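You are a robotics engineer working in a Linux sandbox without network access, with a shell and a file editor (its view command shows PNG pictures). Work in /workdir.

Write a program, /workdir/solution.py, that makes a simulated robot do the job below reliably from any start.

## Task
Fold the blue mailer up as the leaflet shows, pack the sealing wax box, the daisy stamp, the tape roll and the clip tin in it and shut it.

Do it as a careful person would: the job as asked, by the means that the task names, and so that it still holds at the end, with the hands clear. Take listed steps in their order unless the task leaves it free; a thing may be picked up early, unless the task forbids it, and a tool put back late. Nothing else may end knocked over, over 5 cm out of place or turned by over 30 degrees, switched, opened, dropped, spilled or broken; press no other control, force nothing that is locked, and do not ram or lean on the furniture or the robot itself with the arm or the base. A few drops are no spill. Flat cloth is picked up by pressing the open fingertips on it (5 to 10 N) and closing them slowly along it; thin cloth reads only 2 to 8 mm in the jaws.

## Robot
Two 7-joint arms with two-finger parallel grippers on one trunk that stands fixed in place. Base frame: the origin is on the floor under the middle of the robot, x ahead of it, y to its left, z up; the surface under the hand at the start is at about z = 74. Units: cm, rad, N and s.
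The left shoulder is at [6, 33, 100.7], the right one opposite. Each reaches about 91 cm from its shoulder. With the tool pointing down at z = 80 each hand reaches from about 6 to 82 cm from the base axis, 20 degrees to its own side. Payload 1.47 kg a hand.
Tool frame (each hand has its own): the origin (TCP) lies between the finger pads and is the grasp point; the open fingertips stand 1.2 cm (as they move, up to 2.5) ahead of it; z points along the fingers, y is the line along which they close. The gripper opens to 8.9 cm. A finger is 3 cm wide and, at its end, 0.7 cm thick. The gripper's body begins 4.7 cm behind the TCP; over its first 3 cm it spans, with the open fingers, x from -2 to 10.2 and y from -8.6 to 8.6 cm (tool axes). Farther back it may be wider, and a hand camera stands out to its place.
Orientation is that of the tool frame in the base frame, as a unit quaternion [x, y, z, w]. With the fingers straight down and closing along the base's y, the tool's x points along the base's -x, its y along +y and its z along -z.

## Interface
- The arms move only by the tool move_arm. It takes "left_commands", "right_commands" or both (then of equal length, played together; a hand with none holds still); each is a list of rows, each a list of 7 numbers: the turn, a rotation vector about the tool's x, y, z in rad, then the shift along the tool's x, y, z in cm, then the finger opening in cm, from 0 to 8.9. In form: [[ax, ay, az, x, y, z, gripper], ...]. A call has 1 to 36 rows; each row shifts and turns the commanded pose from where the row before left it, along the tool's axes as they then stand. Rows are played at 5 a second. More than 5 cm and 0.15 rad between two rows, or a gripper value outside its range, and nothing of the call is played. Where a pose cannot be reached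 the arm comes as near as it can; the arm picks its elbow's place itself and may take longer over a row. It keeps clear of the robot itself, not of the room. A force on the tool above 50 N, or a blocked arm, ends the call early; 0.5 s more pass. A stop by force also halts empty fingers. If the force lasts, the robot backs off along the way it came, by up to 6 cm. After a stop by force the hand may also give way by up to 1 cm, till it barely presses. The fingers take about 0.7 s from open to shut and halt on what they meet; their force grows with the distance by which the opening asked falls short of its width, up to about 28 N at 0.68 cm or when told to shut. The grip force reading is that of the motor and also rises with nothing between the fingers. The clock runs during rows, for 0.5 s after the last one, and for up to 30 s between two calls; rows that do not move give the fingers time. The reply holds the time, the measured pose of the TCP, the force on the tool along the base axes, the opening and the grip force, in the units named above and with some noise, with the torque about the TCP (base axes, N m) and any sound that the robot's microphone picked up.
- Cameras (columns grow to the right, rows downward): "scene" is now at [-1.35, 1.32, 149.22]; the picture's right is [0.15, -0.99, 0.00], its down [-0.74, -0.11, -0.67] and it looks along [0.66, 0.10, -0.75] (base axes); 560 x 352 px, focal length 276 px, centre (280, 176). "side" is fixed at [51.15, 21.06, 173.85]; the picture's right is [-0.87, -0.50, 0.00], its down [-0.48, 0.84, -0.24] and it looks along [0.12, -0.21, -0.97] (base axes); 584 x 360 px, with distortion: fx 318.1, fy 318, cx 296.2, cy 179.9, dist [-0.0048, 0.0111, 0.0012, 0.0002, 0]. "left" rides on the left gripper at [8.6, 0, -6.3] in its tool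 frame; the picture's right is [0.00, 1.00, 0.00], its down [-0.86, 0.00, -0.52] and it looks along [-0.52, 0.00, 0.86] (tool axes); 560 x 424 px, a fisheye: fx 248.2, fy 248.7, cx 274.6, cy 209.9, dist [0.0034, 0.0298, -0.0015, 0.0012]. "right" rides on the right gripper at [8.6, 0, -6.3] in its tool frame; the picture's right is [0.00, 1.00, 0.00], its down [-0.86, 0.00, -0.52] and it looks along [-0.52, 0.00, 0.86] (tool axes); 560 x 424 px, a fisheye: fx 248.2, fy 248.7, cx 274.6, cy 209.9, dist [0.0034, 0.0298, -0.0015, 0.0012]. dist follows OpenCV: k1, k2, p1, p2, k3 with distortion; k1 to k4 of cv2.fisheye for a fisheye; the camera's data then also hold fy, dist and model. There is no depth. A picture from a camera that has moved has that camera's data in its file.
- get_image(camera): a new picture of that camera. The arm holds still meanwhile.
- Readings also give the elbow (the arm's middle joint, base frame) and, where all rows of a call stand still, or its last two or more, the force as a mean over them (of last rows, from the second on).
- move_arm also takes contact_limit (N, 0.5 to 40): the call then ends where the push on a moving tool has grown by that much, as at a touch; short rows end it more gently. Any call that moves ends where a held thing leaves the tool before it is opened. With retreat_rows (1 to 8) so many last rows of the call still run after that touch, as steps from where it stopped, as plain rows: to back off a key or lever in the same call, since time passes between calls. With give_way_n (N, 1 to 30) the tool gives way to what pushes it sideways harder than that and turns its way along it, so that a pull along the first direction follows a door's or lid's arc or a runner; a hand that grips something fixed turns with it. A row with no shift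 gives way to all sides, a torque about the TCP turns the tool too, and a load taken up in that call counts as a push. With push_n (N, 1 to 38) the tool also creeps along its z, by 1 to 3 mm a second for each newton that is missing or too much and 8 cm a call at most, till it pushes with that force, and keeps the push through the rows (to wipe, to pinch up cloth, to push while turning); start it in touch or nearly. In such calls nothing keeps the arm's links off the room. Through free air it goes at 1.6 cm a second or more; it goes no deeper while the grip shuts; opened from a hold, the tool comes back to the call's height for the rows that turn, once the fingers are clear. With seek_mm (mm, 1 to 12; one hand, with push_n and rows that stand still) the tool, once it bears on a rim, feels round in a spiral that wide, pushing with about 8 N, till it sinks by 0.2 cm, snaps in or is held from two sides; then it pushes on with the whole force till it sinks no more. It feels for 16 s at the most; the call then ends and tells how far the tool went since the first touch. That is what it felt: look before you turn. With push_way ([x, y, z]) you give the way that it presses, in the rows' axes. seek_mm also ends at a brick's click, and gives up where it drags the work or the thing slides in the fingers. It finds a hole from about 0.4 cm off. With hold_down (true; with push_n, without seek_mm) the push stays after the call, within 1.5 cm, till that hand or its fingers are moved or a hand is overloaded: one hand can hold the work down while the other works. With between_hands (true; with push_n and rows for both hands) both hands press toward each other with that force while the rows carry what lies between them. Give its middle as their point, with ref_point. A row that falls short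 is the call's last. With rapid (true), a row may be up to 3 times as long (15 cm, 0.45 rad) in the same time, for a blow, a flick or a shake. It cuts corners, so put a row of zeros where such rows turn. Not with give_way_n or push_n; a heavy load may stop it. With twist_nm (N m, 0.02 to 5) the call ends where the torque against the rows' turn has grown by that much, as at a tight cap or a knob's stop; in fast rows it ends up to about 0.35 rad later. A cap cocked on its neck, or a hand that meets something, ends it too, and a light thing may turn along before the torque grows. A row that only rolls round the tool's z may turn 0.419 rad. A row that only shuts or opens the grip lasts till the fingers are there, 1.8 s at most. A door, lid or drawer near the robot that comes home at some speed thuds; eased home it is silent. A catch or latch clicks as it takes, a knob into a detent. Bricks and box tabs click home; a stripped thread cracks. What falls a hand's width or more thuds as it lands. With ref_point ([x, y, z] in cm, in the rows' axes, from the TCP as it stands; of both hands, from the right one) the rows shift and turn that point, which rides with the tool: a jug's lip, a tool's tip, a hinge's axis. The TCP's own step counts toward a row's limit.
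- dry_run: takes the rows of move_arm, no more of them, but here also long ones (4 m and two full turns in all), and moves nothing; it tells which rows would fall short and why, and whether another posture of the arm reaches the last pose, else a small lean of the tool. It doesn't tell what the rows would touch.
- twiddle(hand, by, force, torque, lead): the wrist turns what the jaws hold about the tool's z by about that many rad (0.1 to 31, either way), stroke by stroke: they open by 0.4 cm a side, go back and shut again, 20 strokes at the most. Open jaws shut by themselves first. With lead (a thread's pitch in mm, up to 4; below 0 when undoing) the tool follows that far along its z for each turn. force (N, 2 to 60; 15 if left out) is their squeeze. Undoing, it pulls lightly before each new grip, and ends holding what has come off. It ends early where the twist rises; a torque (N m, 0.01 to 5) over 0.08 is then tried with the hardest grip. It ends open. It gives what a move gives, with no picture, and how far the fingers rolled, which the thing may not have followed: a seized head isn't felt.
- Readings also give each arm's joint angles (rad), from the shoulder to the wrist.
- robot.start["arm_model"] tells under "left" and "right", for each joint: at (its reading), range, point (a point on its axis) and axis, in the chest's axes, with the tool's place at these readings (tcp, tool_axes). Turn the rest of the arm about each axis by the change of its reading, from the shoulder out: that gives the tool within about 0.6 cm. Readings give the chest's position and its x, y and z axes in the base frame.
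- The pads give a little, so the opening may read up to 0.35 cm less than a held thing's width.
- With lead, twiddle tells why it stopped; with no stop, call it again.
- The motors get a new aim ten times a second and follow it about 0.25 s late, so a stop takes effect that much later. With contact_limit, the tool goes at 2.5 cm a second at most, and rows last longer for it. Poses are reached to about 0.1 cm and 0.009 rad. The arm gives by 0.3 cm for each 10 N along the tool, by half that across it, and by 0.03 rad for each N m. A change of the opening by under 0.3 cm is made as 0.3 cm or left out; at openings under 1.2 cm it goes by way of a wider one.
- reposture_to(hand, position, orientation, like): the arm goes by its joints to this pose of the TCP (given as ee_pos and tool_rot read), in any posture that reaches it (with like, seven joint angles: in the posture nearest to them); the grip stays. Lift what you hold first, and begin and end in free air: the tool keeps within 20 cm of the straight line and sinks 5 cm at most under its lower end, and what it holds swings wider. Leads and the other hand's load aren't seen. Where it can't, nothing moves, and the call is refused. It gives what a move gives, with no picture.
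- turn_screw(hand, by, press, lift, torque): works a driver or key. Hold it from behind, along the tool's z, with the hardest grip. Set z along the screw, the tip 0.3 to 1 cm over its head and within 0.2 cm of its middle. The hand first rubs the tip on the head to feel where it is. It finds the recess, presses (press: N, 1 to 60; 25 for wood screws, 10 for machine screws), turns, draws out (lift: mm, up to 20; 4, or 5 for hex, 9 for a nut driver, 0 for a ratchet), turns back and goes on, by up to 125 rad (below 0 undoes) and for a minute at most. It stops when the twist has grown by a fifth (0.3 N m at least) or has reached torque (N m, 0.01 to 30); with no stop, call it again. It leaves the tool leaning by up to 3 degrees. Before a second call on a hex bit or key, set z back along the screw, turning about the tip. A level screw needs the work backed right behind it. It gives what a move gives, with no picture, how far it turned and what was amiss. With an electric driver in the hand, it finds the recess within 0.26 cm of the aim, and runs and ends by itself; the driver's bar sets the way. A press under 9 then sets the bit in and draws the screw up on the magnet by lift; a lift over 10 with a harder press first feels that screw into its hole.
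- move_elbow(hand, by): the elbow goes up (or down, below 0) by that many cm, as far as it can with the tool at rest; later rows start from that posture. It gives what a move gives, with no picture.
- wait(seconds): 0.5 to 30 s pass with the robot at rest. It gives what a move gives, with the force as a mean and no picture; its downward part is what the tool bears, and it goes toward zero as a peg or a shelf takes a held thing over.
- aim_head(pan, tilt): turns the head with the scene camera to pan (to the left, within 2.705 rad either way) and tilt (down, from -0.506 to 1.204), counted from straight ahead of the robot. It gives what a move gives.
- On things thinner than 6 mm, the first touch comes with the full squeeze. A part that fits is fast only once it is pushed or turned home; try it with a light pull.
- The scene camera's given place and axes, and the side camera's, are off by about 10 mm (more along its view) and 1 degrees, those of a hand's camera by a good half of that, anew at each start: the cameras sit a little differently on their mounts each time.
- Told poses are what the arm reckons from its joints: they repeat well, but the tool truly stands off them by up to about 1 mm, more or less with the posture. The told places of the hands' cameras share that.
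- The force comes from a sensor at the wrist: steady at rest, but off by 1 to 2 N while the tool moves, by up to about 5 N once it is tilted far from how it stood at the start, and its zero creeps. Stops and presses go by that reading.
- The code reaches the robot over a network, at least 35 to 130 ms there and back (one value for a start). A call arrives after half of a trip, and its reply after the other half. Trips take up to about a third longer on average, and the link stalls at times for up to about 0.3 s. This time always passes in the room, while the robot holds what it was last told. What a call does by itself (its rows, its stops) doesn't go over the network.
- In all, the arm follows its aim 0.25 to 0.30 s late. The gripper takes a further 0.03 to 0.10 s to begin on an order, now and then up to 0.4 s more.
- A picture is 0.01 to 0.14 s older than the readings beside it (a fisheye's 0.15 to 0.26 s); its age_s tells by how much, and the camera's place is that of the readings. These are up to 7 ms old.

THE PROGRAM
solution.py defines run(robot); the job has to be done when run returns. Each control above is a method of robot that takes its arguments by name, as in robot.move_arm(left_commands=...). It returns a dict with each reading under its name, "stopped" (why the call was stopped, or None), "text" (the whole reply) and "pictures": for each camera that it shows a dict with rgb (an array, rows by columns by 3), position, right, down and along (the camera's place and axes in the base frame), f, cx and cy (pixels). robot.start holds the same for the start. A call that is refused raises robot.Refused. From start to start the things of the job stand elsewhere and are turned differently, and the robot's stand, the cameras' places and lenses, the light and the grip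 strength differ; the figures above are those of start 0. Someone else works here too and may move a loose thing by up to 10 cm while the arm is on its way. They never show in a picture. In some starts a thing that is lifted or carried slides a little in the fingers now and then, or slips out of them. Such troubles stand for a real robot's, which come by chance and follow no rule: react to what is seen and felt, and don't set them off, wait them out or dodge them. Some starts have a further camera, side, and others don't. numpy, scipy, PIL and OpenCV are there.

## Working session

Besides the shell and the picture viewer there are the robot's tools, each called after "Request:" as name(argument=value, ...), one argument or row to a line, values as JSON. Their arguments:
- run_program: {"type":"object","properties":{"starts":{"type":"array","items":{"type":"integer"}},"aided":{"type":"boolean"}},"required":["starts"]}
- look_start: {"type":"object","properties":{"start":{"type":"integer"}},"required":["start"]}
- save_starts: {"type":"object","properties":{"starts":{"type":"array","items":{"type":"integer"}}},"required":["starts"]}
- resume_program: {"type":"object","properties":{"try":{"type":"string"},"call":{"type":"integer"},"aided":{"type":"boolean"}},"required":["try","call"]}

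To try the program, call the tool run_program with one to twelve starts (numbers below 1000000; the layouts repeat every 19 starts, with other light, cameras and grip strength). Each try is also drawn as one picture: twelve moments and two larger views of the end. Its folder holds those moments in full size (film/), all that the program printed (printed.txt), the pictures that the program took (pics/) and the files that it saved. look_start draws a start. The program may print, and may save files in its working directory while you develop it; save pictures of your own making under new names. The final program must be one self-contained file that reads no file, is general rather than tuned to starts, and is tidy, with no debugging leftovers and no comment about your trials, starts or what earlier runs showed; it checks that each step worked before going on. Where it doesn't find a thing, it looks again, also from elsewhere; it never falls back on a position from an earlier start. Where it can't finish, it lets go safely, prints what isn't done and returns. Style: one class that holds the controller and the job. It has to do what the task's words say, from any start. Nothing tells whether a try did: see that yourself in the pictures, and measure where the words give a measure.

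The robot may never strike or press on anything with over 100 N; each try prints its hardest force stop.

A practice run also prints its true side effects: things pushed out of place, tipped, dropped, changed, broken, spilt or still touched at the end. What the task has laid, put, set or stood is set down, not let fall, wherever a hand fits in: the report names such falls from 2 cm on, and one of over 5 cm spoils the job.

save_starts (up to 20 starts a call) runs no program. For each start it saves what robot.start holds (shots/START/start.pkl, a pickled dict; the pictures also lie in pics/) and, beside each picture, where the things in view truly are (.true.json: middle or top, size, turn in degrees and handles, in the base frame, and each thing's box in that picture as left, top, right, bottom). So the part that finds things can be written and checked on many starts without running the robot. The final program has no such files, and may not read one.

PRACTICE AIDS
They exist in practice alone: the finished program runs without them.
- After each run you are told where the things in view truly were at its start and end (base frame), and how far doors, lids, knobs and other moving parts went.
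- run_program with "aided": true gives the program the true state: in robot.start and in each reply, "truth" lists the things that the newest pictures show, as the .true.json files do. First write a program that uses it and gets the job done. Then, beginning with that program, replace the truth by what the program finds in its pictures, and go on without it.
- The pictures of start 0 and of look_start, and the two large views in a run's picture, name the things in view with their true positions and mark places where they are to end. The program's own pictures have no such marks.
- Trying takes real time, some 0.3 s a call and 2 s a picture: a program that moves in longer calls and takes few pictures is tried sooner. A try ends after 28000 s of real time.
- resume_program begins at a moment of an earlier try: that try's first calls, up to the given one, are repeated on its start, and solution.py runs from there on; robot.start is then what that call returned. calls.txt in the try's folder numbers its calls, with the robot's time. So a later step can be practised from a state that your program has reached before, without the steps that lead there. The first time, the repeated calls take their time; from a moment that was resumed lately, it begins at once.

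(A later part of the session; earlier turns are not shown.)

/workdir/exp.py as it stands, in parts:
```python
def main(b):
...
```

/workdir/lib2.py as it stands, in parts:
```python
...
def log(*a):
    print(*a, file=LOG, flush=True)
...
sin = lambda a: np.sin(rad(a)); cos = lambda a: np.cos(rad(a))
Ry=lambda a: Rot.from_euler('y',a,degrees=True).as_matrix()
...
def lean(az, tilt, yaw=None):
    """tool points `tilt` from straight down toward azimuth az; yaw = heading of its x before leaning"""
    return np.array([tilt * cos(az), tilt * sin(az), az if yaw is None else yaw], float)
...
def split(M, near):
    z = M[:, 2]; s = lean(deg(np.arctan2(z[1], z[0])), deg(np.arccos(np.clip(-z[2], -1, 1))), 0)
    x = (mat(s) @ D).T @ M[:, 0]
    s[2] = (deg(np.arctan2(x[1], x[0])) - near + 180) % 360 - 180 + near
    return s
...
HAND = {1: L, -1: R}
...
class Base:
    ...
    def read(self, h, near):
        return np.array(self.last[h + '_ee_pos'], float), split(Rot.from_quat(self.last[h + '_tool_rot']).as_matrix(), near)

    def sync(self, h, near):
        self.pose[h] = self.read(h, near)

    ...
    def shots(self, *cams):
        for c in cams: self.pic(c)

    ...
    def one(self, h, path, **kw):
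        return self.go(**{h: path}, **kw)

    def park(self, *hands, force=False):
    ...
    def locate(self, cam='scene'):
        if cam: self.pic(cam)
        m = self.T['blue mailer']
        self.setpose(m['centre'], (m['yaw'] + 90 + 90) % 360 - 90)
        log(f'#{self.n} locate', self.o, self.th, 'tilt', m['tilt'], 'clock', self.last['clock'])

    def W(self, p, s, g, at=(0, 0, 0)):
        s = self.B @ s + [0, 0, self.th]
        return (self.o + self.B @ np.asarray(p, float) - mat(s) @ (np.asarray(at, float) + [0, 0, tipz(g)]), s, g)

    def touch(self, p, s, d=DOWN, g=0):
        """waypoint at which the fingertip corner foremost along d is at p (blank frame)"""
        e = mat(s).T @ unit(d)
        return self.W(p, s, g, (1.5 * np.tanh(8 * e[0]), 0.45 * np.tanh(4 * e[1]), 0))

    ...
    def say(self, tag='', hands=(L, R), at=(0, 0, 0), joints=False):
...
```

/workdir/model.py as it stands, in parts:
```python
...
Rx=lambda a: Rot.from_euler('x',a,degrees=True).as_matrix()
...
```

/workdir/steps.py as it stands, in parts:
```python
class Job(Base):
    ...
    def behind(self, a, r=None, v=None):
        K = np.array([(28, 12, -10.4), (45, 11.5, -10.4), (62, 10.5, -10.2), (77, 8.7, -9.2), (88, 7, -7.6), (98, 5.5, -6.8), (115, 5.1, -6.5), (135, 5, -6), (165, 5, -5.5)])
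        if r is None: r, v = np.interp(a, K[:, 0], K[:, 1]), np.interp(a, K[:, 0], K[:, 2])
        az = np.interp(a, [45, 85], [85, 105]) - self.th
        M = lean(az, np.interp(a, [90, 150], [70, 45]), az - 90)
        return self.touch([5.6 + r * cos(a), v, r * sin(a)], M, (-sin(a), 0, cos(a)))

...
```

```bash
cd /workdir && cat lib2.py && cat steps.py && cat exp.py && cat tail.py
```

```text
import numpy as np, cv2, time, pickle
from scipy.spatial.transform import Rotation as Rot
np.set_printoptions(precision=2, suppress=True, linewidth=200)
L, R = 'left', 'right'
LOG = open('log.txt', 'w')
def log(*a):
    print(*a, file=LOG, flush=True)
rad, deg = np.radians, np.degrees
sin = lambda a: np.sin(rad(a)); cos = lambda a: np.cos(rad(a))
Ry=lambda a: Rot.from_euler('y',a,degrees=True).as_matrix()
Rz=lambda a: Rot.from_euler('z',a,degrees=True).as_matrix()
D = np.diag([1., -1., -1.])
DOWN = (0, 0, -1)
def unit(v):
    v = np.asarray(v, float); return v / np.linalg.norm(v)
def tipz(g):
    return 1.2 - 4.204 + np.sqrt(5.5 ** 2 - (3.5465 - (8.89 - g) / 2) ** 2)
def lean(az, tilt, yaw=None):
    """tool points `tilt` from straight down toward azimuth az; yaw = heading of its x before leaning"""
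    return np.array([tilt * cos(az), tilt * sin(az), az if yaw is None else yaw], float)
def mat(s):
    az = deg(np.arctan2(s[1], s[0]))
    return Rz(az) @ Ry(-np.hypot(s[0], s[1])) @ Rz(s[2] - az) @ D
def split(M, near):
    z = M[:, 2]; s = lean(deg(np.arctan2(z[1], z[0])), deg(np.arccos(np.clip(-z[2], -1, 1))), 0)
    x = (mat(s) @ D).T @ M[:, 0]
    s[2] = (deg(np.arctan2(x[1], x[0])) - near + 180) % 360 - 180 + near
    return s
def rect(u0,u1,v0,v1): return [(u0,v0),(u1,v0),(u1,v1),(u0,v1)]
# name: parent, point on hinge, outward direction, outline
P = {'base': (None,(0,0),(1,0),rect(-5.6,5.6,-9.08,9.08)),
 'front': ('base',(-5.6,0),(-1,0),rect(-11.2,-5.6,-8.84,8.84)),
 'back': ('base',(5.6,0),(1,0),rect(5.6,11.2,-8.84,8.84)),
 'lid': ('back',(11.2,0),(1,0),rect(11.2,21.8,-8.0,8.0)),
 'tuck': ('lid',(21.8,0),(1,0),[(21.8,-7.65),(24.6,-7.65),(26.2,-7),(26.9,-5.4),(26.9,5.4),(26.2,7),(24.6,7.65),(21.8,7.65)])}
for s,n in ((1,'L'),(-1,'R')):
    for t,w,m in ((-1,'front','f'),(1,'back','b')):
        P['ear'+m+n]=(w,(0,s*8.84),(0,s),[(t*u,s*v) for u,v in [(5.8,8.84),(11,8.84),(11,11.2),(9.5,13.8),(5.8,13.8)]])
    P['outer'+n]=('base',(0,s*9.08),(0,s),rect(-5.55,5.55,s*9.08,s*14.78))
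    P['top'+n]=('outer'+n,(0,s*14.78),(0,s),rect(-5.4,5.4,s*14.78,s*15.26))
    P['inner'+n]=('top'+n,(0,s*15.26),(0,s),[(-5.3,s*15.26),(5.3,s*15.26),(5,s*20.7),(-5,s*20.7)])
    P['wing'+n]=('lid',(0,s*7.9),(0,s),[(u,s*v) for u,v in [(11.35,7.9),(11.6,9),(12.3,10.1),(13.3,11.1),(14.6,12),(16,12.8),(19.75,12.8),(21.4,7.9)]])
def frames(ang):
    F={}
    for n,(par,p,d,_) in P.items():
        if par is None: F[n]=np.eye(4); F[n][2,3]=0.09; continue
        M=Rot.from_rotvec(np.radians(ang.get(n,0))*np.cross([*d,0],[0,0,1])).as_matrix(); T=np.eye(4); T[:3,:3]=M; q=np.array([*p,0.]); T[:3,3]=q-M@q
        F[n]=F[par]@T
    return F
def on(ang,n,u,v,side=-1):
    T=frames(ang)[n]; return (T@[u,v,side*.09,1])[:3], -side*T[:3,2]

HAND = {1: L, -1: R}
PARK = {L: ((42, 36, 104), lean(0, 0, 0), (-0.08, -0.4, 0, 2.25, 0, 1.29, -0.08)),
        R: ((45, -8, 104), lean(0, 0, 30), (0.57, -0.05, 0, 1.92, 0, 1.28, 0.05))}
class Stop(Exception): pass
class Base:
    def __init__(self, robot):
        self.robot = robot; self.last = robot.start
        self.pose = {}; self.gap = {}; self.n = 0
        self.z = 74.0; self.T = {}
        for h in (L, R):
            self.sync(h, 0); self.gap[h] = min(8.9, robot.start[h + '_finger_gap'])
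        self.keep(robot.start)

    def keep(self, r):
        for t in r.get('truth', []) or []: self.T[t['name']] = t

    def read(self, h, near):
        return np.array(self.last[h + '_ee_pos'], float), split(Rot.from_quat(self.last[h + '_tool_rot']).as_matrix(), near)

    def sync(self, h, near):
        self.pose[h] = self.read(h, near)

    def call(self, name, **kw):
        self.n += 1
        r = getattr(self.robot, name)(**kw)
        if 'left_ee_pos' in r: self.last = r
        self.keep(r)
        return r

    def pic(self, cam):
        return self.call('get_image', camera=cam)

    def shots(self, *cams):
        for c in cams: self.pic(c)

    def go(self, left=None, right=None, step=4.0, turn=0.14, **kw):
        W = {h: ([w] if isinstance(w, tuple) else list(w)) for h, w in ((L, left), (R, right)) if w is not None}
        m = max(len(w) for w in W.values())
        for h in W: W[h] += [W[h][-1]] * (m - len(W[h]))
        dense = {h: [(*self.pose[h], self.gap[h])] for h in W}
        for i in range(m):
            seg = {h: (*dense[h][-1][:2], np.asarray(W[h][i][0], float), W[h][i][1]) for h in W}
            k = max(max(1, int(np.ceil(max(np.linalg.norm(q - p) / step, rad(np.linalg.norm(t - s)) / turn) - 1e-6))) for p, s, q, t in seg.values())
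            for h, (p, s, q, t) in seg.items():
                dense[h] += [(p + (q - p) * j / k, s + (t - s) * j / k, W[h][i][2]) for j in range(1, k + 1)]
        n = len(next(iter(dense.values()))) - 1
        for a in range(0, n, 36):
            rows = {}
            for h in W:
                part = dense[h][a:a + 37]; rows[h + '_commands'] = []
                for (p, s, _), (q, t, g) in zip(part, part[1:]):
                    M = mat(s)
                    rows[h + '_commands'].append([float(v) for v in (*Rot.from_matrix(M.T @ mat(t)).as_rotvec(), *(M.T @ (q - p)), g)])
            r = self.call('move_arm', **rows, **kw)
            short = 'short' in r['text']
            if r['stopped'] or short: break
        extra = [l for l in r['text'].split('\n') if not l.startswith(('clock', 'left_', 'right_', 'chest', 'head pan', 'hardest', 'stops so', 'truth')) and 'joints allow' not in l]
        if extra: log(f'#{self.n} !!', ' / '.join(extra)[:300])
        for h in W:
            self.gap[h] = W[h][-1][2]
            want = dense[h][-1][:2]; self.sync(h, (self.pose[h][1][2] + want[1][2]) / 2); got = self.pose[h]
            d = np.linalg.norm(want[0] - got[0]); a = Rot.from_matrix(mat(want[1]).T @ mat(got[1])).magnitude()
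            f = np.linalg.norm(r[h + '_wrist_force'])
            if r['stopped'] or short or 'push_n' in kw or 'give_way_n' in kw or (f < 3 and (d > 0.45 or a > 0.04)):
                log(f'#{self.n} resync {h} {d:.2f} {a:.3f}', r[h + '_joint angles'])
            else:
                self.pose[h] = want
        if short or (r['stopped'] and 'contact_limit' not in kw): raise Stop()
        return r

    def one(self, h, path, **kw):
        return self.go(**{h: path}, **kw)

    def park(self, *hands, force=False):
        if not force: self.go(**{h: (*PARK[h][:2], self.gap[h]) for h in hands})
        for h in hands:
            p, s, like = PARK[h]; q = self.last[h + '_joint angles']
            if force or q[5] < 0.3 or abs(q[4]) > 1.2 or abs(q[2]) > 1.2:
                log('reposture', h, q)
                self.call('reposture_to', hand=h, position=list(p), orientation=[float(v) for v in Rot.from_matrix(mat(s)).as_quat()], like=list(like))
                self.sync(h, s[2]); log('  ->', self.last[h + '_joint angles'], self.last['clock'])

    def setpose(self, xy, th):
        self.o = np.array([xy[0], xy[1], self.z]); self.th = th; self.B = Rz(th)

    def locate(self, cam='scene'):
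        if cam: self.pic(cam)
        m = self.T['blue mailer']
        self.setpose(m['centre'], (m['yaw'] + 90 + 90) % 360 - 90)
        log(f'#{self.n} locate', self.o, self.th, 'tilt', m['tilt'], 'clock', self.last['clock'])

    def W(self, p, s, g, at=(0, 0, 0)):
        s = self.B @ s + [0, 0, self.th]
        return (self.o + self.B @ np.asarray(p, float) - mat(s) @ (np.asarray(at, float) + [0, 0, tipz(g)]), s, g)

    def touch(self, p, s, d=DOWN, g=0):
        """waypoint at which the fingertip corner foremost along d is at p (blank frame)"""
        e = mat(s).T @ unit(d)
        return self.W(p, s, g, (1.5 * np.tanh(8 * e[0]), 0.45 * np.tanh(4 * e[1]), 0))

    def here(self, h, d=(0, 0, 0), g=None):
        return (self.pose[h][0] + d, self.pose[h][1], self.gap[h] if g is None else g)

    def tip(self, h, at=(0, 0, 0)):
        M = Rot.from_quat(self.last[h + '_tool_rot']).as_matrix()
        p = np.array(self.last[h + '_ee_pos']) + M @ (np.asarray(at, float) + [0, 0, tipz(self.last[h + '_finger_gap'])])
        return self.B.T @ (p - self.o)

    def say(self, tag='', hands=(L, R), at=(0, 0, 0), joints=False):
        r = self.last; f = lambda v: '[' + ' '.join(f'{x:.1f}' for x in v) + ']'
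        s = ' '.join(f"{h[0].upper()} {f(self.tip(h, at))} F{f(self.B.T @ np.array(r[h + '_wrist_force']))}" + (f" g{r[h + '_finger_gap']} J{f(r[h + '_joint angles'])}" if joints else '') for h in hands)
        now = {t['name'][12:]: t['now'] for t in r.get('truth', []) if 'now' in t}
        old = getattr(self, 'old', {})
        ang = ', '.join(f"{k} {v:.0f}" for k, v in now.items() if abs(v - old.get(k, 0)) > 0.9).replace('left ', 'L').replace('right ', 'R').replace(' wall', '')
        self.old = {**old, **{k: v for k, v in now.items() if abs(v - old.get(k, 0)) > 0.9}}
        m = [t for t in r.get('truth', []) if t['name'] == 'blue mailer']
        ms = f"{f(self.B.T @ (np.array(m[0]['centre']) - self.o))} y{(m[0]['yaw'] + 90 - self.th + 180) % 360 - 180:.0f} t{m[0]['tilt']}" if m else ''
        log(f"#{self.n} {tag}: {s} | {ms} {ang} {(r['stopped'] or '')[:60]}")

    def feel_edge(self):
        x0 = self.o[0] - 19; M = lean(0, 0, 90)
        self.go(right=[([x0, -12, 90], M, 0), ([x0, -12, self.z - 1.5 + tipz(0)], M, 0)])
        r = self.go(right=[([x0 + 16, -12, self.z - 1.5 + tipz(0)], M, 0)], step=0.5, contact_limit=4)
        self.edge = r['right_ee_pos'][0] + 1.1
        log('edge', self.edge, r['right_wrist_force'])
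        self.go(right=[self.here(R, (-2, 0, 0)), self.here(R, (-2, 0, 18))])

class Job(Base):
    def place(self, x, y, th):
        Ml, Mr = lean(-60, 12, -90), lean(70, 35, 90)
        pl, pr = np.array([0, 14, 0.]), np.array([0, -14, 0.])
        def both(z):
            own = lambda s: self.B.T @ s - [0, 0, self.th]
            return self.touch(pl + [0, 0, z], own(Ml)), self.touch(pr + [0, 0, z], own(Mr))
        a, b = zip(both(10), both(0.8)); self.go(list(a), list(b))
        a, b = zip(both(-0.3), both(-0.3)); self.go(list(a), list(b), step=0.4)
        self.say('pressed')
        s = np.array([*self.o[:2], self.th]); e = np.array([x, y, th]); e = s + (e - s) * 1.22
        k = int(np.ceil(max(np.linalg.norm((e - s)[:2]) / 0.8, abs(e - s)[2] / 3)))
        path = []
        for j in range(1, k + 1):
            c = s + (e - s) * j / k; self.setpose(c[:2], c[2]); path.append(both(-0.3))
        a, b = zip(*path); self.go(list(a), list(b)); self.say('dragged')
        a, b = zip(both(1.5), both(12)); self.go(list(a), list(b))

    def crease_back(self):
        Mh = lean(180, 20, 0); ph = np.array([9.2, 3, 0.])
        M = lean(25, 35); v = -3.5
        self.go([self.touch(ph + [0, 0, 12], Mh), self.touch(ph + [0, 0, 0.8], Mh)],
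                [self.touch([-15, v, 8], M, (1, 0, 0)), self.touch([-14, v, -1.8], M, (1, 0, 0))])
        self.go([self.touch(ph + [0, 0, -0.5], Mh)] * 2, [self.touch([-9.8, v, -1.8], M, (1, 0, 0))] * 2, step=1.5)
        self.say('held', joints=True)
        def arc(a):
            return self.touch([5.6 - 15.0 * cos(a), v, 15.0 * sin(a)], lean(25, np.interp(a, [0, 90], [35, 55])), (1, 0, 0.3))
        self.go(right=[arc(a) for a in np.linspace(-5, 95, 15)]); self.say('arc', joints=True)
        self.go(right=[arc(a) for a in np.linspace(95, 20, 8)] + [self.touch([-16, v, 3], M, (1, 0, 0)), self.touch([-16, v - 10, 14], M, (1, 0, 0))]); self.say('back')
        self.go([self.touch(ph + [0.5, 0, 2], Mh), self.touch(ph + [3, 0, 22], Mh)]); self.say('released')

    def fold_back(self, a0=38):
        def hold(a, z):
            p = [5.6 - 7.1 * cos(a) + z * sin(a), -5, 7.1 * sin(a) + z * cos(a)]
            return self.touch(p, lean(0, 52 - a, -90), (-sin(a), 0, -cos(a)))
        push = self.behind
        p, M, g = push(28, 12, -19)
        self.go([hold(a0, 12), hold(a0, 2)], [(p + [-8, -6, 16], M, g), (p + [0, 0, 6], M, g)])
        self.go([hold(a, 0.3) for a in np.linspace(a0, 3, 9)] + [hold(0, 0), hold(0, -0.45)])
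        self.say('held', joints=True)
        self.go(right=[push(28, 12, -19), push(28)], step=2.5); self.say('in', joints=True)
        at = push
        prev = 28
        for a1 in (90, 161):
            self.go(right=[at(a) for a in np.linspace(prev, a1, 15)[1:]]); self.say(f'arc {a1}'); prev = a1
        self.call('wait', seconds=6); self.say('held')
        self.go(right=[push(a, 5, -7) for a in np.linspace(150, 70, 7)] + [push(65, 7, -20)]); self.say('back')
        self.go([hold(0, 1.5), self.here(L, (-6, 3, 14))], [self.here(R, (0, 0, 2)), self.here(R, (-8, -6, 14))]); self.say('released')

    def hold(self, s, z, du=0):
        """the hand on side s presses on the floor of the box"""
        return self.touch([self.hu + du, 4.5 * s, z], lean(-90 * s, 20, 90 * s))

    def press(self, s, u=0):
        self.hu = u
        h = HAND[s]
        self.one(h, [self.hold(s, 16, -3), self.hold(s, 7, -1), self.hold(s, 0.8)])
        self.one(h, [self.hold(s, -0.6)] * 2, step=0.7)
        self.say('held', (h,), joints=True)

    def unpress(self, s):
        self.one(HAND[s], [self.hold(s, 2), self.hold(s, 8, -1), self.hold(s, 18, -4)])

    def fold_front(self, s=-1):
        h = HAND[s]; v = 4.5 * s
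        M = lean(-20 * s, 35); F = (1, 0, 0)
        self.one(h, [self.touch([-15, v, 14], M, F), self.touch([-14, v, -1.8], M, F), self.touch([-9.9, v, -1.8], M, F)])
        arc = lambda a: self.touch([-5.6 - 4.4 * cos(a), v, 4.4 * sin(a)], lean(-20 * s, np.interp(a, [120, 160], [35, 20])), F)
        self.one(h, [arc(a) for a in np.linspace(-20, 158, 20)]); self.say('arc', at=(1.5, 0, 0), joints=True)
        self.call('wait', seconds=6); self.say('held')
        self.one(h, [arc(a) for a in np.linspace(150, 70, 7)] + [self.touch([-11, v + s, 5], M, F), self.touch([-11, v + 5 * s, 12], M, F)]); self.say('back')

    def fold_ear(self, s, t, wall=85):
        h = HAND[s]; n = 'ear' + 'fb'[t > 0] + 'RL'[s > 0]
        def at(b, off=0, dz=0, out=0):
            p, d = on({'back': wall, 'front': wall, n: b}, n, np.interp(b, [90, 150], [7.8, 6.9]) * t, (8.84 + 3.4 + out) * s)
            M = lean(s * np.interp(b, [0, 50], [-103, -85]), np.interp(b, [0, 50], [53, 49]), 10 * s) if t > 0 else lean(-62 * s, 26, 0)
            return self.touch(p - off * d + [0, 0, dz], M, d)
        self.one(h, [at(0, 1.5, 10, 6), at(0, 1.5, 1.5, 4), at(0, 1.2)] if t > 0 else [at(0, 2.5, 9), at(0, 1.5)])
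        self.say('at ear', (h,), joints=True)
        prev = 0
        for b1 in (160,):
            self.one(h, [at(b) for b in np.linspace(prev, b1, 15)[1:]]); self.say(f'{n} {b1}', (h,)); prev = b1
        self.call('wait', seconds=3)
        self.one(h, [at(b) for b in np.linspace(150, 70, 6)] + [at(65, 1, 3, 4), at(65, 1, 10, 6)]); self.say('back', (h,))

    def behind(self, a, r=None, v=None):
        K = np.array([(28, 12, -10.4), (45, 11.5, -10.4), (62, 10.5, -10.2), (77, 8.7, -9.2), (88, 7, -7.6), (98, 5.5, -6.8), (115, 5.1, -6.5), (135, 5, -6), (165, 5, -5.5)])
        if r is None: r, v = np.interp(a, K[:, 0], K[:, 1]), np.interp(a, K[:, 0], K[:, 2])
        az = np.interp(a, [45, 85], [85, 105]) - self.th
        M = lean(az, np.interp(a, [90, 150], [70, 45]), az - 90)
        return self.touch([5.6 + r * cos(a), v, r * sin(a)], M, (-sin(a), 0, cos(a)))

    def jaw(self, s, w, z, roll, g, u=-1.5, tilt=25):
        M = Rot.from_euler('x', -s * roll, degrees=True).as_matrix() @ mat(lean(0, tilt))
        return self.W([u, s * (9.08 + w), z], split(M, 0), g, (-1.5, -s * g / 2, 0))

    def fold_wing(self, s):
        h = HAND[s]; M = lean(0, 35)
        def hook(a, u=-4.4, r=4.0):
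            return self.W([u, s * (9.08 + r * cos(a) + 1.0 * sin(max(a, 0))), r * sin(a)], M, 0, (1.5, 0, 0))
        self.one(h, [hook(20, -10, 22), hook(20, -10, 6), hook(-28, -8, 4.6), hook(-28, -4.4, 4.6)]); self.say('under', (h,), joints=True)
        for a0, a1 in ((-20, 45), (45, 88)):
            self.one(h, [hook(a) for a in np.linspace(a0, a1, 8)]); self.say(f'wing {a1}', (h,))
        self.shots('side')
        J = lambda *a, **k: self.jaw(s, *a, **k)
        for k, w in enumerate([J(0.8, 8.0, 0, 0, u=-6, tilt=33), J(0.2, 8.5, 15, 0, u=-3), J(1.6, 6.2, 35, 4.5), J(0.15, 4.6, 35, 4.5), J(0.15, 4.0, 15, 4.5), J(0.15, 3.2, 0, 4.2), J(0.15, 2.0, 0, 3.0), J(0.15, 1.8, 0, 1.6), J(0.1, 1.8, 0, 0.5)]):
            self.one(h, w, step=1.0); self.say(f'K{k}', (h,)); log('   gap', self.last[h + '_finger_gap'], self.last[h + '_gripper_force'])
            if k in (3, 5): self.shots(h)
        self.one(h, [J(1.0, 1.8, 0, 2.6)]); self.say('opened', (h,))
        self.one(h, [J(1.0, 12, 0, 2.6, u=-4)]); self.say('left', (h,)); self.shots(h)

def main(b):
    b.locate(None); b.park(L, R, force=True); b.feel_edge()
    def place(dx, th):
        for i in range(3):
            if abs(b.o[0] - b.edge - dx) < 0.7 and abs(b.th - th) < 2.5 and abs(b.o[1] - 24) < 1: break
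            b.place(b.edge + dx, 24, th); b.locate()
    place(3.5, -3)
    b.crease_back(); b.park(L, R); b.fold_back(); b.park(L, R); b.locate()
    b.press(1, 1.0); b.fold_front(-1); b.unpress(1); b.locate()
    place(3.2, -3)
    b.press(1); b.locate()
    b.fold_ear(-1, 1); b.locate(); b.fold_ear(-1, -1); b.locate()
    b.fold_wing(-1); b.shots('side'); b.say()

def run(robot):
    b = Job(robot)
    try: main(b)
    except Stop: b.say('STOP', joints=True); b.shots('scene', 'side')
```

```bash
cd /workdir && cat model.py && cat mont.py && cat cam.py && ./lg 1 | tail -45 && ls runs/024*/pics
```

```text
import numpy as np, cv2
from scipy.spatial.transform import Rotation as Rot
def tipz(g): return 1.2 - 4.204 + np.sqrt(5.5 ** 2 - (3.5465 - (8.89 - g) / 2) ** 2)
def rect(u0,u1,v0,v1): return [(u0,v0),(u1,v0),(u1,v1),(u0,v1)]
# name: parent, point on hinge, outward direction, outline
P = {'base': (None,(0,0),(1,0),rect(-5.6,5.6,-9.08,9.08)),
 'front': ('base',(-5.6,0),(-1,0),rect(-11.2,-5.6,-8.84,8.84)),
 'back': ('base',(5.6,0),(1,0),rect(5.6,11.2,-8.84,8.84)),
 'lid': ('back',(11.2,0),(1,0),rect(11.2,21.8,-8.0,8.0)),
 'tuck': ('lid',(21.8,0),(1,0),[(21.8,-7.65),(24.6,-7.65),(26.2,-7),(26.9,-5.4),(26.9,5.4),(26.2,7),(24.6,7.65),(21.8,7.65)])}
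for s,n in ((1,'L'),(-1,'R')):
    for t,w,m in ((-1,'front','f'),(1,'back','b')):
        P['ear'+m+n]=(w,(0,s*8.84),(0,s),[(t*u,s*v) for u,v in [(5.8,8.84),(11,8.84),(11,11.2),(9.5,13.8),(5.8,13.8)]])
    P['outer'+n]=('base',(0,s*9.08),(0,s),rect(-5.55,5.55,s*9.08,s*14.78))
    P['top'+n]=('outer'+n,(0,s*14.78),(0,s),rect(-5.4,5.4,s*14.78,s*15.26))
    P['inner'+n]=('top'+n,(0,s*15.26),(0,s),[(-5.3,s*15.26),(5.3,s*15.26),(5,s*20.7),(-5,s*20.7)])
    P['wing'+n]=('lid',(0,s*7.9),(0,s),[(u,s*v) for u,v in [(11.35,7.9),(11.6,9),(12.3,10.1),(13.3,11.1),(14.6,12),(16,12.8),(19.75,12.8),(21.4,7.9)]])
def frames(ang):
    F={}
    for n,(par,p,d,_) in P.items():
        if par is None: F[n]=np.eye(4); F[n][2,3]=0.09; continue
        M=Rot.from_rotvec(np.radians(ang.get(n,0))*np.cross([*d,0],[0,0,1])).as_matrix(); T=np.eye(4); T[:3,:3]=M; q=np.array([*p,0.]); T[:3,3]=q-M@q
        F[n]=F[par]@T
    return F
def box(lo,hi,d=0.35):
    ax=[np.linspace(a,b,max(2,int(abs(b-a)/d)+2)) for a,b in zip(lo,hi)]
    G=np.stack(np.meshgrid(*ax,indexing='ij'),-1); m=np.ones(G.shape[:3],bool); m[1:-1,1:-1,1:-1]=False
    return G[m]
def bar(a,b,r,d=0.35):
    a,b=np.array(a,float),np.array(b,float); B=box(-np.array(r),np.array(r),d)
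    return np.concatenate([B+a+(b-a)*t for t in np.linspace(0,1,int(np.linalg.norm(b-a)/0.6)+2)])
_G={}
def gripper(g):
    if g in _G: return _G[g]
    t=tipz(g); o={}
    for s,n in ((1,'+'),(-1,'-')):
        o['pad'+n]=np.r_[box((-1.5,s*g/2,t-3.8),(1.5,s*(g/2+.55),t),.2),box((-1.5,s*(g/2+.55),t-4.3),(1.5,s*(g/2+1.1),t-1),.2)]
        o['link'+n]=np.r_[bar((0,s*(g/2+.7),t-4.5),(0,s*(g/2+2.4),t-5.9),(.8,.5,.5)),bar((0,s*(g/2+2.4),t-5.9),(0,s*(g/2+4.2),t-6.6),(.8,.5,.5)),bar((0,s*(g/2+3.6),t-6.6),(0,s*3.5,-8),(.8,.5,.5))]
    o['body']=np.r_[box((-2.7,-4.7,-8),(2.7,4.7,-4.7)),box((-3.3,-5.3,-14),(3.3,5.3,-8))]
    o['box']=box((-6,-2,-14),(-3.4,2,-8))
    o['cam']=np.r_[box((7.7,-1.3,-9.5),(10.3,1.3,-6.3)),bar((3,0,-11.8),(9,0,-9),(.5,1,.5))]
    a,z=np.meshgrid(np.linspace(0,6.28,50),np.linspace(-28,-14,28)); o['wrist']=np.c_[4.2*np.cos(a.ravel()),4.2*np.sin(a.ravel()),z.ravel()]
    _G[g]=o; return o
def polydist(q,poly):
    poly=np.array(poly,float); a=poly; b=np.roll(poly,-1,0); e=b-a
    w=q[:,None]-a; t=np.clip((w*e).sum(-1)/(e*e).sum(-1),0,1); d=np.linalg.norm(w-t[...,None]*e,axis=-1).min(1)
    c=e[:,0]*w[...,1]-e[:,1]*w[...,0]; ins=(c>=0).all(1)|(c<=0).all(1)
    return np.where(ins,0,d)
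def parts(tip,M,g,at=(0,0,0)):
    p=np.asarray(tip,float)-M@(np.asarray(at,float)+[0,0,tipz(g)])
    return {k:v@M.T+p for k,v in gripper(g).items()}
def check(ang,*tools,lim=1.0,skip=(),edge=-3.5):
    F=frames(ang); out=[]; PP=[parts(*t) for t in tools]
    for i,G in enumerate(PP):
        for k,pts in G.items():
            m=pts[:,0]>edge
            if m.any() and pts[m,2].min()<lim*0.5 and not k.startswith('pad'): out.append(f'{i}{k}/table {pts[m,2].min():.1f}')
            for n,T in F.items():
                if n in skip: continue
                q=(pts-T[:3,3])@T[:3,:3]; m=abs(q[:,2])<lim
                if not m.any(): continue
                d=np.hypot(polydist(q[m,:2],P[n][3]),q[m,2]).min()
                if d<lim:
                    ins=polydist(q[:,:2],P[n][3])==0; z=q[ins,2]
                    if len(z) and z.min()<0<z.max():
                        pen=np.array([-polyedge(q[abs(q[:,2])<.2,:2],P[n][3]),min(-z.min(),z.max())]); out.append(f'{i}{k}/{n} X{abs(pen).min():.1f}')
                    else: out.append(f'{i}{k}/{n} {d:.1f}')
    if len(PP)==2:
        from scipy.spatial import cKDTree
        d=cKDTree(np.concatenate(list(PP[0].values()))).query(np.concatenate(list(PP[1].values()))[::3])[0].min()
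        out.append(f'hands {d:.1f}')
    return ', '.join(out)
def polyedge(q,poly):
    if not len(q): return 0
    c=np.array(poly,np.float32); return max(0,max(cv2.pointPolygonTest(c,(float(a),float(b)),True) for a,b in q[::3]))
def draw(ang,*tools,s=7,size=300):
    F=frames(ang); ims=[]
    for A in (np.array([[0,-1,0],[-1,0,0.]]),np.array([[0,-1,0],[0,0,-1.]]),np.array([[1,0,0],[0,0,-1.]])):
        im=np.full((size,size,3),255,np.uint8); c=np.array([size/2,size*(.55 if A[1,2]==0 else .85)])
        for t,col in zip(tools,((60,60,200),(60,160,60))):
            for k,pts in parts(*t).items():
                q=(pts@A.T*s+c).astype(int); q=q[((q>=0)&(q<size)).all(1)]; im[q[:,1],q[:,0]]=(0,0,0) if k.startswith('pad') else col
        for n,T in F.items():
            q=np.c_[np.array(P[n][3]),np.zeros(len(P[n][3]))]@T[:3,:3].T+T[:3,3]
            cv2.polylines(im,[(q@A.T*s+c).astype(np.int32)],True,(200,80,0),1,cv2.LINE_AA)
        ims.append(im)
    return np.hstack(ims)
rad, deg = np.radians, np.degrees
sin = lambda a: np.sin(rad(a)); cos = lambda a: np.cos(rad(a))
Rx=lambda a: Rot.from_euler('x',a,degrees=True).as_matrix()
Ry=lambda a: Rot.from_euler('y',a,degrees=True).as_matrix()
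Rz=lambda a: Rot.from_euler('z',a,degrees=True).as_matrix()
D = np.diag([1., -1., -1.])
def lean(az, tilt, yaw=None):
    return Rz(az) @ Ry(-tilt) @ Rz((az if yaw is None else yaw) - az) @ D
def corner(M,d):
    e=M.T@(np.asarray(d,float)/np.linalg.norm(d)); return (1.5*np.tanh(8*e[0]),0.45*np.tanh(4*e[1]),0)
def on(ang,n,u,v,side=-1):
    T=frames(ang)[n]; return (T@[u,v,side*.09,1])[:3], -side*T[:3,2]
_C={}
def clear(ang,tool,target=(),other=None,edge=-3.5,cap=2.5):
    tip,M,g,at=tool
    if g not in _C:
        G=gripper(g); _C[g]=(np.concatenate([G[k][::3] for k in G if k.startswith('pad')]),np.concatenate([G[k][::5] for k in G if not k.startswith('pad')]))
    p=np.asarray(tip,float)-M@(np.asarray(at,float)+[0,0,tipz(g)]); pad,rest=[x@M.T+p for x in _C[g]]; both=np.r_[pad,rest]
    best=min(cap,rest[rest[:,0]>edge,2].min(initial=9),pad[:,2].min()+.8); pen=0
    for n,T in frames(ang).items():
        if n=='base' or abs(T[2,2])>.999: continue
        q=((rest if n in target else both)-T[:3,3])@T[:3,:3]; m=abs(q[:,2])<best
        if m.any(): best=min(best,np.hypot(polydist(q[m,:2],P[n][3]),q[m,2]).min())
        if n in target:
            q=(pad-T[:3,3])@T[:3,:3]; m=polydist(q[:,:2],P[n][3])==0
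            if m.any(): pen=max(pen,min(q[m,2].max(),-q[m,2].min()))
    if other is not None: best=min(best,other.query(rest[::2])[0].min()-1)
    return best-4*max(0,pen-.15)
def tree(t):
    from scipy.spatial import cKDTree
    return cKDTree(np.concatenate(list(parts(*t).values()))[::2])
def table(ang,p,d,target,azs,tilts,yaws,other=None,g=0):
    for yaw in yaws:
        print(f'  yaw{yaw:5d} '+' | '.join(' '.join(f'{max(-.9,clear(ang,(p,M,g,corner(M,d)),target,other)):4.1f}' for M in [lean(a,t,yaw) for t in tilts]) for a in azs))
import sys,glob,os
from PIL import Image, ImageDraw
def latest(): return sorted(glob.glob('/workdir/runs/*'),key=lambda p:int(os.path.basename(p).split('_')[0]))[-1]
if __name__=='__main__':
    a=sys.argv[1:]
    run=latest()
    if a and a[0].startswith('r='): run=sorted(glob.glob(f'/workdir/runs/{int(a[0][2:]):03d}_*'))[0]; a=a[1:]
    fs=sorted(f for f in glob.glob(run+'/pics/*.png') if not os.path.basename(f).startswith('000'))
    if a: fs=[f for f in fs if any(k in os.path.basename(f) for k in a)]
    fs=fs[-9:]
    n=len(fs); cols=3 if n>4 else min(n,2)
    W,H=560,(424 if any('left' in f or 'right' in f for f in fs) else 360)
    M=Image.new('RGB',(W*cols,H*((n+cols-1)//cols)))
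    for i,f in enumerate(fs):
        im=Image.open(f).convert('RGB')
        if 'left' in f or 'right' in f: im=im.rotate(180)
        im=im.point(lambda v:int(255*(v/255)**0.8))
        ImageDraw.Draw(im).text((5,5),os.path.basename(f),fill=(255,255,0)); M.paste(im,((i%cols)*W,(i//cols)*H))
    M.save('/workdir/tmp/a.png'); print(run,[os.path.basename(f) for f in fs])
import numpy as np, cv2, json
from PIL import Image
def load(path):
    c=json.load(open(path.replace('.png','.json'))); c['rgb']=np.array(Image.open(path).convert('RGB')); return c
def project(c,P):
    P=np.asarray(P,float); d=P-np.array(c['position'])
    x,y,z=d@np.array(c['right']),d@np.array(c['down']),d@np.array(c['along'])
    f=c['f'];fy=c.get('fy',f)
    if c.get('model')=='fisheye':
        r=np.hypot(x,y)+1e-9; t=np.arctan2(r,z); k=c['dist']; t2=t*t
        td=t*(1+t2*(k[0]+t2*(k[1]+t2*(k[2]+t2*k[3])))); u=x/r*td; v=y/r*td
    else:
        u=x/z; v=y/z
        if 'dist' in c:
            k1,k2,p1,p2,k3=c['dist']; r2=u*u+v*v; s=1+r2*(k1+r2*(k2+r2*k3))
            u,v=u*s+2*p1*u*v+p2*(r2+2*u*u), v*s+p1*(r2+2*v*v)+2*p2*u*v
    return np.stack([c['cx']+f*u,c['cy']+fy*v],-1)
def rectify(c,o,yaw,xr,yr,z,res=20):
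    xs=np.arange(xr[1],xr[0],-1/res); ys=np.arange(yr[1],yr[0],-1/res)
    X,Y=np.meshgrid(xs,ys,indexing='ij'); ca,sa=np.cos(yaw),np.sin(yaw)
    P=np.stack([o[0]+ca*X-sa*Y,o[1]+sa*X+ca*Y,np.full_like(X,z)],-1)
    uv=project(c,P).astype(np.float32)
    return cv2.remap(c['rgb'],uv[...,0],uv[...,1],cv2.INTER_CUBIC)
reposture left [1.019, 0.738, -1.777, 1.766, -2.423, -1.562, 2.304]
  -> [-0.077, -0.401, -0.005, 2.225, -0.005, 1.318, -0.086] 84.7
#28 locate [51.2 24.6 74. ] -2.0 tilt 0 clock 84.7
#30 held: L [1.1 3.2 0.7] F[-4.3 0.4 14.5] g0.0 J[-0.1 0.4 0.1 2.2 0.5 0.6 1.1] | [0.1 0.0 0.1] y0 t0 back 85, Lback ear -16 
#32 arc: L [1.4 4.6 0.2] F[0.2 0.9 12.2] g0.0 J[-0.1 0.4 0.1 2.2 0.5 0.6 1.1] R [-1.9 -4.2 2.2] F[-5.0 -3.5 8.4] g0.0 J[0.7 0.8 0.3 1.6 -0.8 0.6 1.2] | [0.7 -0.1 0.1] y3 t0 front 145, back 83, Rfront ear -11, Lfront ear -11 
#33 held: L [1.4 3.2 0.7] F[0.4 0.4 11.9] R [-3.1 -4.6 1.5] F[-2.8 -1.6 6.1] | [0.7 0.0 0.1] y3 t0 front 148, Rfront ear -26, Lfront ear -26 
#34 back: L [1.4 3.2 0.7] F[-0.0 0.7 12.2] R [-12.5 -9.6 11.2] F[-0.1 0.8 0.2] | [0.7 0.0 0.1] y3 t0 front 87, Lfront ear -10, Rfront ear -10 
#36 locate [51.8 24.5 74. ] 1.0 tilt 0 clock 110.2
#38 pressed: L [0.2 12.7 0.5] F[-3.0 -0.1 9.4] R [0.1 -12.7 1.0] F[-2.8 -0.8 7.8] | [0.1 0.1 0.1] y0 t0  
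#39 dragged: L [0.3 12.9 0.5] F[-2.4 3.1 8.7] R [0.3 -12.7 1.1] F[1.0 2.0 5.2] | [0.4 0.2 0.1] y1 t0  
#41 locate [51.1 24.  74. ] -3.0 tilt 0 clock 120.0
#43 held: L [0.1 3.1 0.7] F[-5.4 0.5 17.2] g0.0 J[-0.1 0.3 0.1 2.3 0.5 0.6 1.1] | [0.1 0.0 0.1] y0 t0 back 82 
#44 locate [51.2 24.  74. ] -3.0 tilt 0 clock 127.5
#45 at ear: R [8.4 -12.1 1.9] F[-1.1 1.1 0.3] g0.0 J[-0.2 1.2 0.9 1.5 0.2 0.5 0.3] | [0.0 0.0 0.1] y0 t0 Rback ear -10 
#46 earbR 160: R [2.8 -5.7 1.3] F[-1.6 1.0 0.5] | [0.1 0.1 0.1] y0 t0 Rback ear 153, back 79 
#48 back: R [-1.0 -14.4 12.6] F[-0.9 1.2 0.2] | [0.1 0.1 0.1] y0 t0 Rback ear 87 
#49 locate [51.3 24.1 74. ] -3.0 tilt 0 clock 141.7
#50 at ear: R [-9.0 -12.2 1.9] F[-0.4 0.7 0.3] g0.0 J[0.6 0.5 0.2 2.2 -0.2 -0.0 1.1] | [0.0 0.0 0.1] y0 t0  
#51 earfR 160: R [-3.1 -6.1 1.7] F[-0.1 0.3 0.3] | [0.1 0.0 0.1] y1 t0 Rfront ear 162, front 82 
#53 back: R [0.7 -14.1 12.6] F[-0.7 0.9 0.1] | [0.1 0.0 0.1] y1 t0 front 79, Rfront ear 93 
#54 locate [51.4 24.1 74. ] -2.0 tilt 0 clock 153.7
#55 under: R [-5.7 -13.2 -3.0] F[-0.1 -0.3 -0.5] g0.0 J[0.8 0.7 0.2 1.9 -1.3 0.6 2.1] | [0.0 0.0 0.1] y0 t0  
#56 wing 45: R [-5.7 -12.6 2.0] F[-1.7 -0.5 -1.9] | [0.4 0.0 0.1] y2 t0 Router 50 
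#57 wing 88: R [-5.7 -10.4 3.2] F[-0.8 -3.4 1.3] | [0.4 0.0 0.1] y2 t0 Router 85 
#59 K0: R [-4.9 -9.9 8.8] F[-0.2 -0.3 -0.4] | [0.3 0.0 0.1] y2 t0 front 85, Rinner 2, Rwall top 3, Router 88 
   gap 0.0 22.5
#60 K1: R [-1.9 -9.4 9.3] F[-3.0 -0.5 0.8] | [1.7 0.3 0.1] y12 t0 Rinner 6, Rwall top 7, Rfront ear 95, Router 91 
   gap 0.0 22.5
#61 K2: R [-0.3 -9.2 8.0] F[-0.7 -0.0 0.2] | [1.8 0.4 0.1] y13 t0 Rinner 10, Rwall top 32, Rfront ear 105, Rback ear 96 
   gap 4.51 0.0
#62 K3: R [-0.2 -7.8 6.6] F[-0.6 -0.3 2.7] | [1.8 0.4 0.1] y13 t0 Rfront ear 124, Rwall top 50, Rinner 12, front 81, Router 96, Rback ear 118 
   gap 4.56 0.8
#64 K4: R [-0.1 -7.3 5.5] F[0.7 -0.7 3.1] | [1.8 0.4 0.1] y13 t0 Rfront ear 116, Rwall top 55, Rinner 39, front 80, back 78, Rback ear 112 
   gap 4.56 1.0
#65 K5: R [0.2 -7.3 4.9] F[0.2 -7.7 14.3] | [1.8 0.4 0.1] y13 t0 Rfront ear 104, Rwall top 20, Rinner 94, Router 93, front 78, Rback ear 103 
   gap 4.51 7.4
#67 K6: R [0.3 -8.1 4.2] F[1.1 -7.0 14.3] | [1.8 0.5 0.1] y13 t0 Rfront ear 92, Rinner 118, Router 91, back 77, Rback ear 92 
   gap 3.04 3.9
#68 K7: R [0.2 -8.6 3.3] F[1.2 -5.9 11.7] | [1.8 0.5 0.1] y13 t0 Rfront ear 90, Rwall top 35, Rinner 119, Rback ear 90 
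   gap 2.28 25.2
#69 K8: R [0.1 -8.7 3.4] F[3.1 -0.1 9.6] | [1.7 0.4 0.1] y12 t0 Rwall top 40, Rinner 118, Router 90, back 78 
   gap 1.99 24.2
#70 opened: R [-0.4 -8.5 2.9] F[-1.2 2.3 3.7] | [1.7 0.4 0.1] y12 t0 Rinner 112, front 79 
#71 left: R [-2.7 -8.7 12.7] F[-0.0 0.1 -0.2] | [1.7 0.4 0.1] y12 t0 Rinner 66, Rwall top 31 
#73 : L [0.2 3.1 0.7] F[1.5 1.3 13.1] R [-2.7 -8.7 12.7] F[-0.0 0.1 -0.2] | [1.7 0.4 0.1] y12 t0  
000_left.json
000_left.png
000_right.json
000_right.png
000_scene.json
000_scene.png
000_side.json
000_side.png
014_scene.json
014_scene.png
040_scene.json
040_scene.png
051_scene.json
051_scene.png
057_scene.json
057_scene.png
061_scene.json
061_scene.png
067_scene.json
067_scene.png
073_scene.json
073_scene.png
077_side.json
077_side.png
083_right.json
083_right.png
086_right.json
086_right.png
093_right.json
093_right.png
094_side.json
094_side.png
```

View /workdir/start0/pics/000_scene.png

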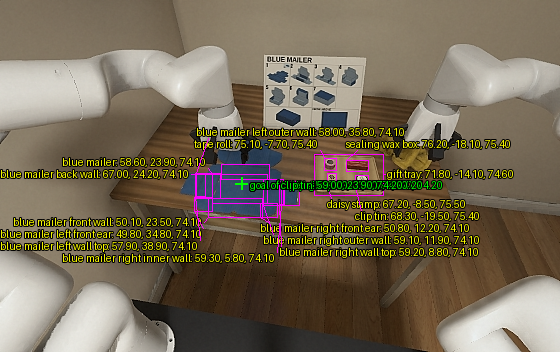

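```bash
cd /workdir && python3 mont.py r=24 083 086 093 094
```

```text
/workdir/runs/024_start12 ['083_right.png', '086_right.png', '093_right.png', '094_side.png']
```

View /workdir/tmp/a.png

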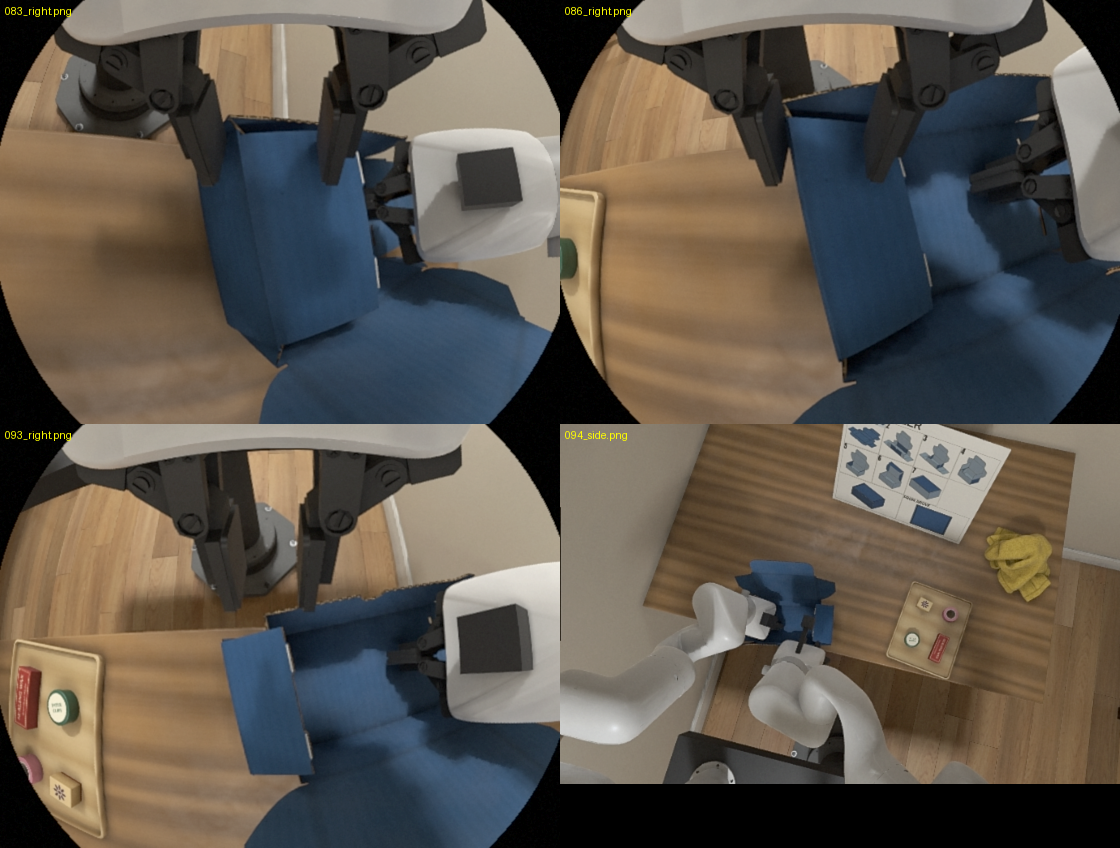

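```bash
cd /workdir
python3 - <<'E'
import re
s=open('steps.py').read()
i=s.index('    def jaw(')
s=s[:i]+'''    def upright(self):
        M = lean(20, 35); F = (1, 0, 0); v = -4.5
        arc = lambda a: self.touch([-5.6 - 4.4 * cos(a), v, 4.4 * sin(a)], M, F)
        out = self.touch([-11, v - 5, 12], M, F)
        self.one(R, [out, arc(55), arc(75)]); self.one(R, [arc(85), arc(95)], step=0.3); self.say('front up')
        self.one(R, [arc(60), out]); self.say('out')
        p, M, g = self.behind(62, 7, -20)
        self.one(R, [(p + [-8, -6, 14], M, g), (p, M, g), self.behind(62, 6, -7.5), self.behind(75, 6, -7.5)])
        self.one(R, [self.behind(85, 5.5, -7.3), self.behind(95, 5.2, -7)], step=0.3); self.say('back up')
        self.one(R, [self.behind(62, 6, -7.5), (p, M, g), (p + [-8, -6, 14], M, g)]); self.say('out')

    def jaw(self, s, side, u, w, z, roll, g, tilt=25):
        """the tip of the inner (side -1) or outer (+1) finger at w outside the side wall s"""
        M = Ry(-tilt) @ Rot.from_euler('x', -s * roll, degrees=True).as_matrix() @ D
        return self.W([u, s * (9.08 + w), z], split(M, 0), g, (0, -side * s * g / 2, 0))

    def fold_wing(self, s):
        h = HAND[s]; M = lean(0, 35)
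        def hook(a, u=-4.4, r=4.0):
            return self.W([u, s * (9.08 + r * cos(a) + 1.0 * sin(max(a, 0))), r * sin(a)], M, 0, (1.5, 0, 0))
        self.one(h, [hook(20, -10, 22), hook(20, -10, 6), hook(-28, -8, 4.6), hook(-28, -4.4, 4.6)]); self.say('under', (h,), joints=True)
        self.one(h, [hook(a) for a in np.linspace(-20, 88, 14)]); self.say('wing', (h,))
        J = lambda *a, **k: self.jaw(s, *a, **k)
        for k, w in enumerate([J(-1, -5.4, 1.0, 8.6, 0, 0, 35), J(-1, -5.0, 0.3, 9.3, 40, 0, 32), J(-1, -1.4, -1.6, 9.0, 40, 4.5),
                               J(1, -0.2, 0.45, 5.3, 40, 4.5), J(1, -0.2, 0.45, 5.0, 18, 4.5), J(1, -0.2, 0.4, 4.2, 0, 4.0),
                               J(1, -0.2, 0.35, 3.0, 0, 2.6), J(1, -0.2, 0.25, 2.4, 0, 1.4), J(1, -0.2, -0.09, 2.4, 0, 0.3)]):
            self.one(h, w, step=1.0); self.say(f'K{k}', (h,)); log('   gap', self.last[h + '_finger_gap'], self.last[h + '_gripper_force'])
            if k in (8,): self.shots(h)
        self.one(h, [J(1, -0.2, 1.0, 2.4, 0, 2.5)] * 3); self.say('opened', (h,))
        self.one(h, [J(1, -3, 1.0, 12, 0, 2.5)]); self.say('left', (h,)); self.shots(h)

'''
open('steps.py','w').write(s)
open('exp.py','w').write('''def main(b):
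    b.gap = {L: 0, R: 0}; b.edge = 47.9; b.sync(L, 90); b.hu = 0
    b.locate(); b.upright(); b.park(R); b.locate()
    b.fold_wing(-1); b.shots('side'); b.say()

''')
E
./mk; sed -n 50,60p runs/024*/calls.txt | cut -c1-150
```

```text
50 143.9 s move_arm
51 147.3 s move_arm
52 150.9 s wait
53 153.7 s move_arm
54 153.8 s get_image
55 157.2 s move_arm
56 159.4 s move_arm
57 161.7 s move_arm
58 161.8 s get_image
59 163.6 s move_arm
60 165.0 s move_arm
```

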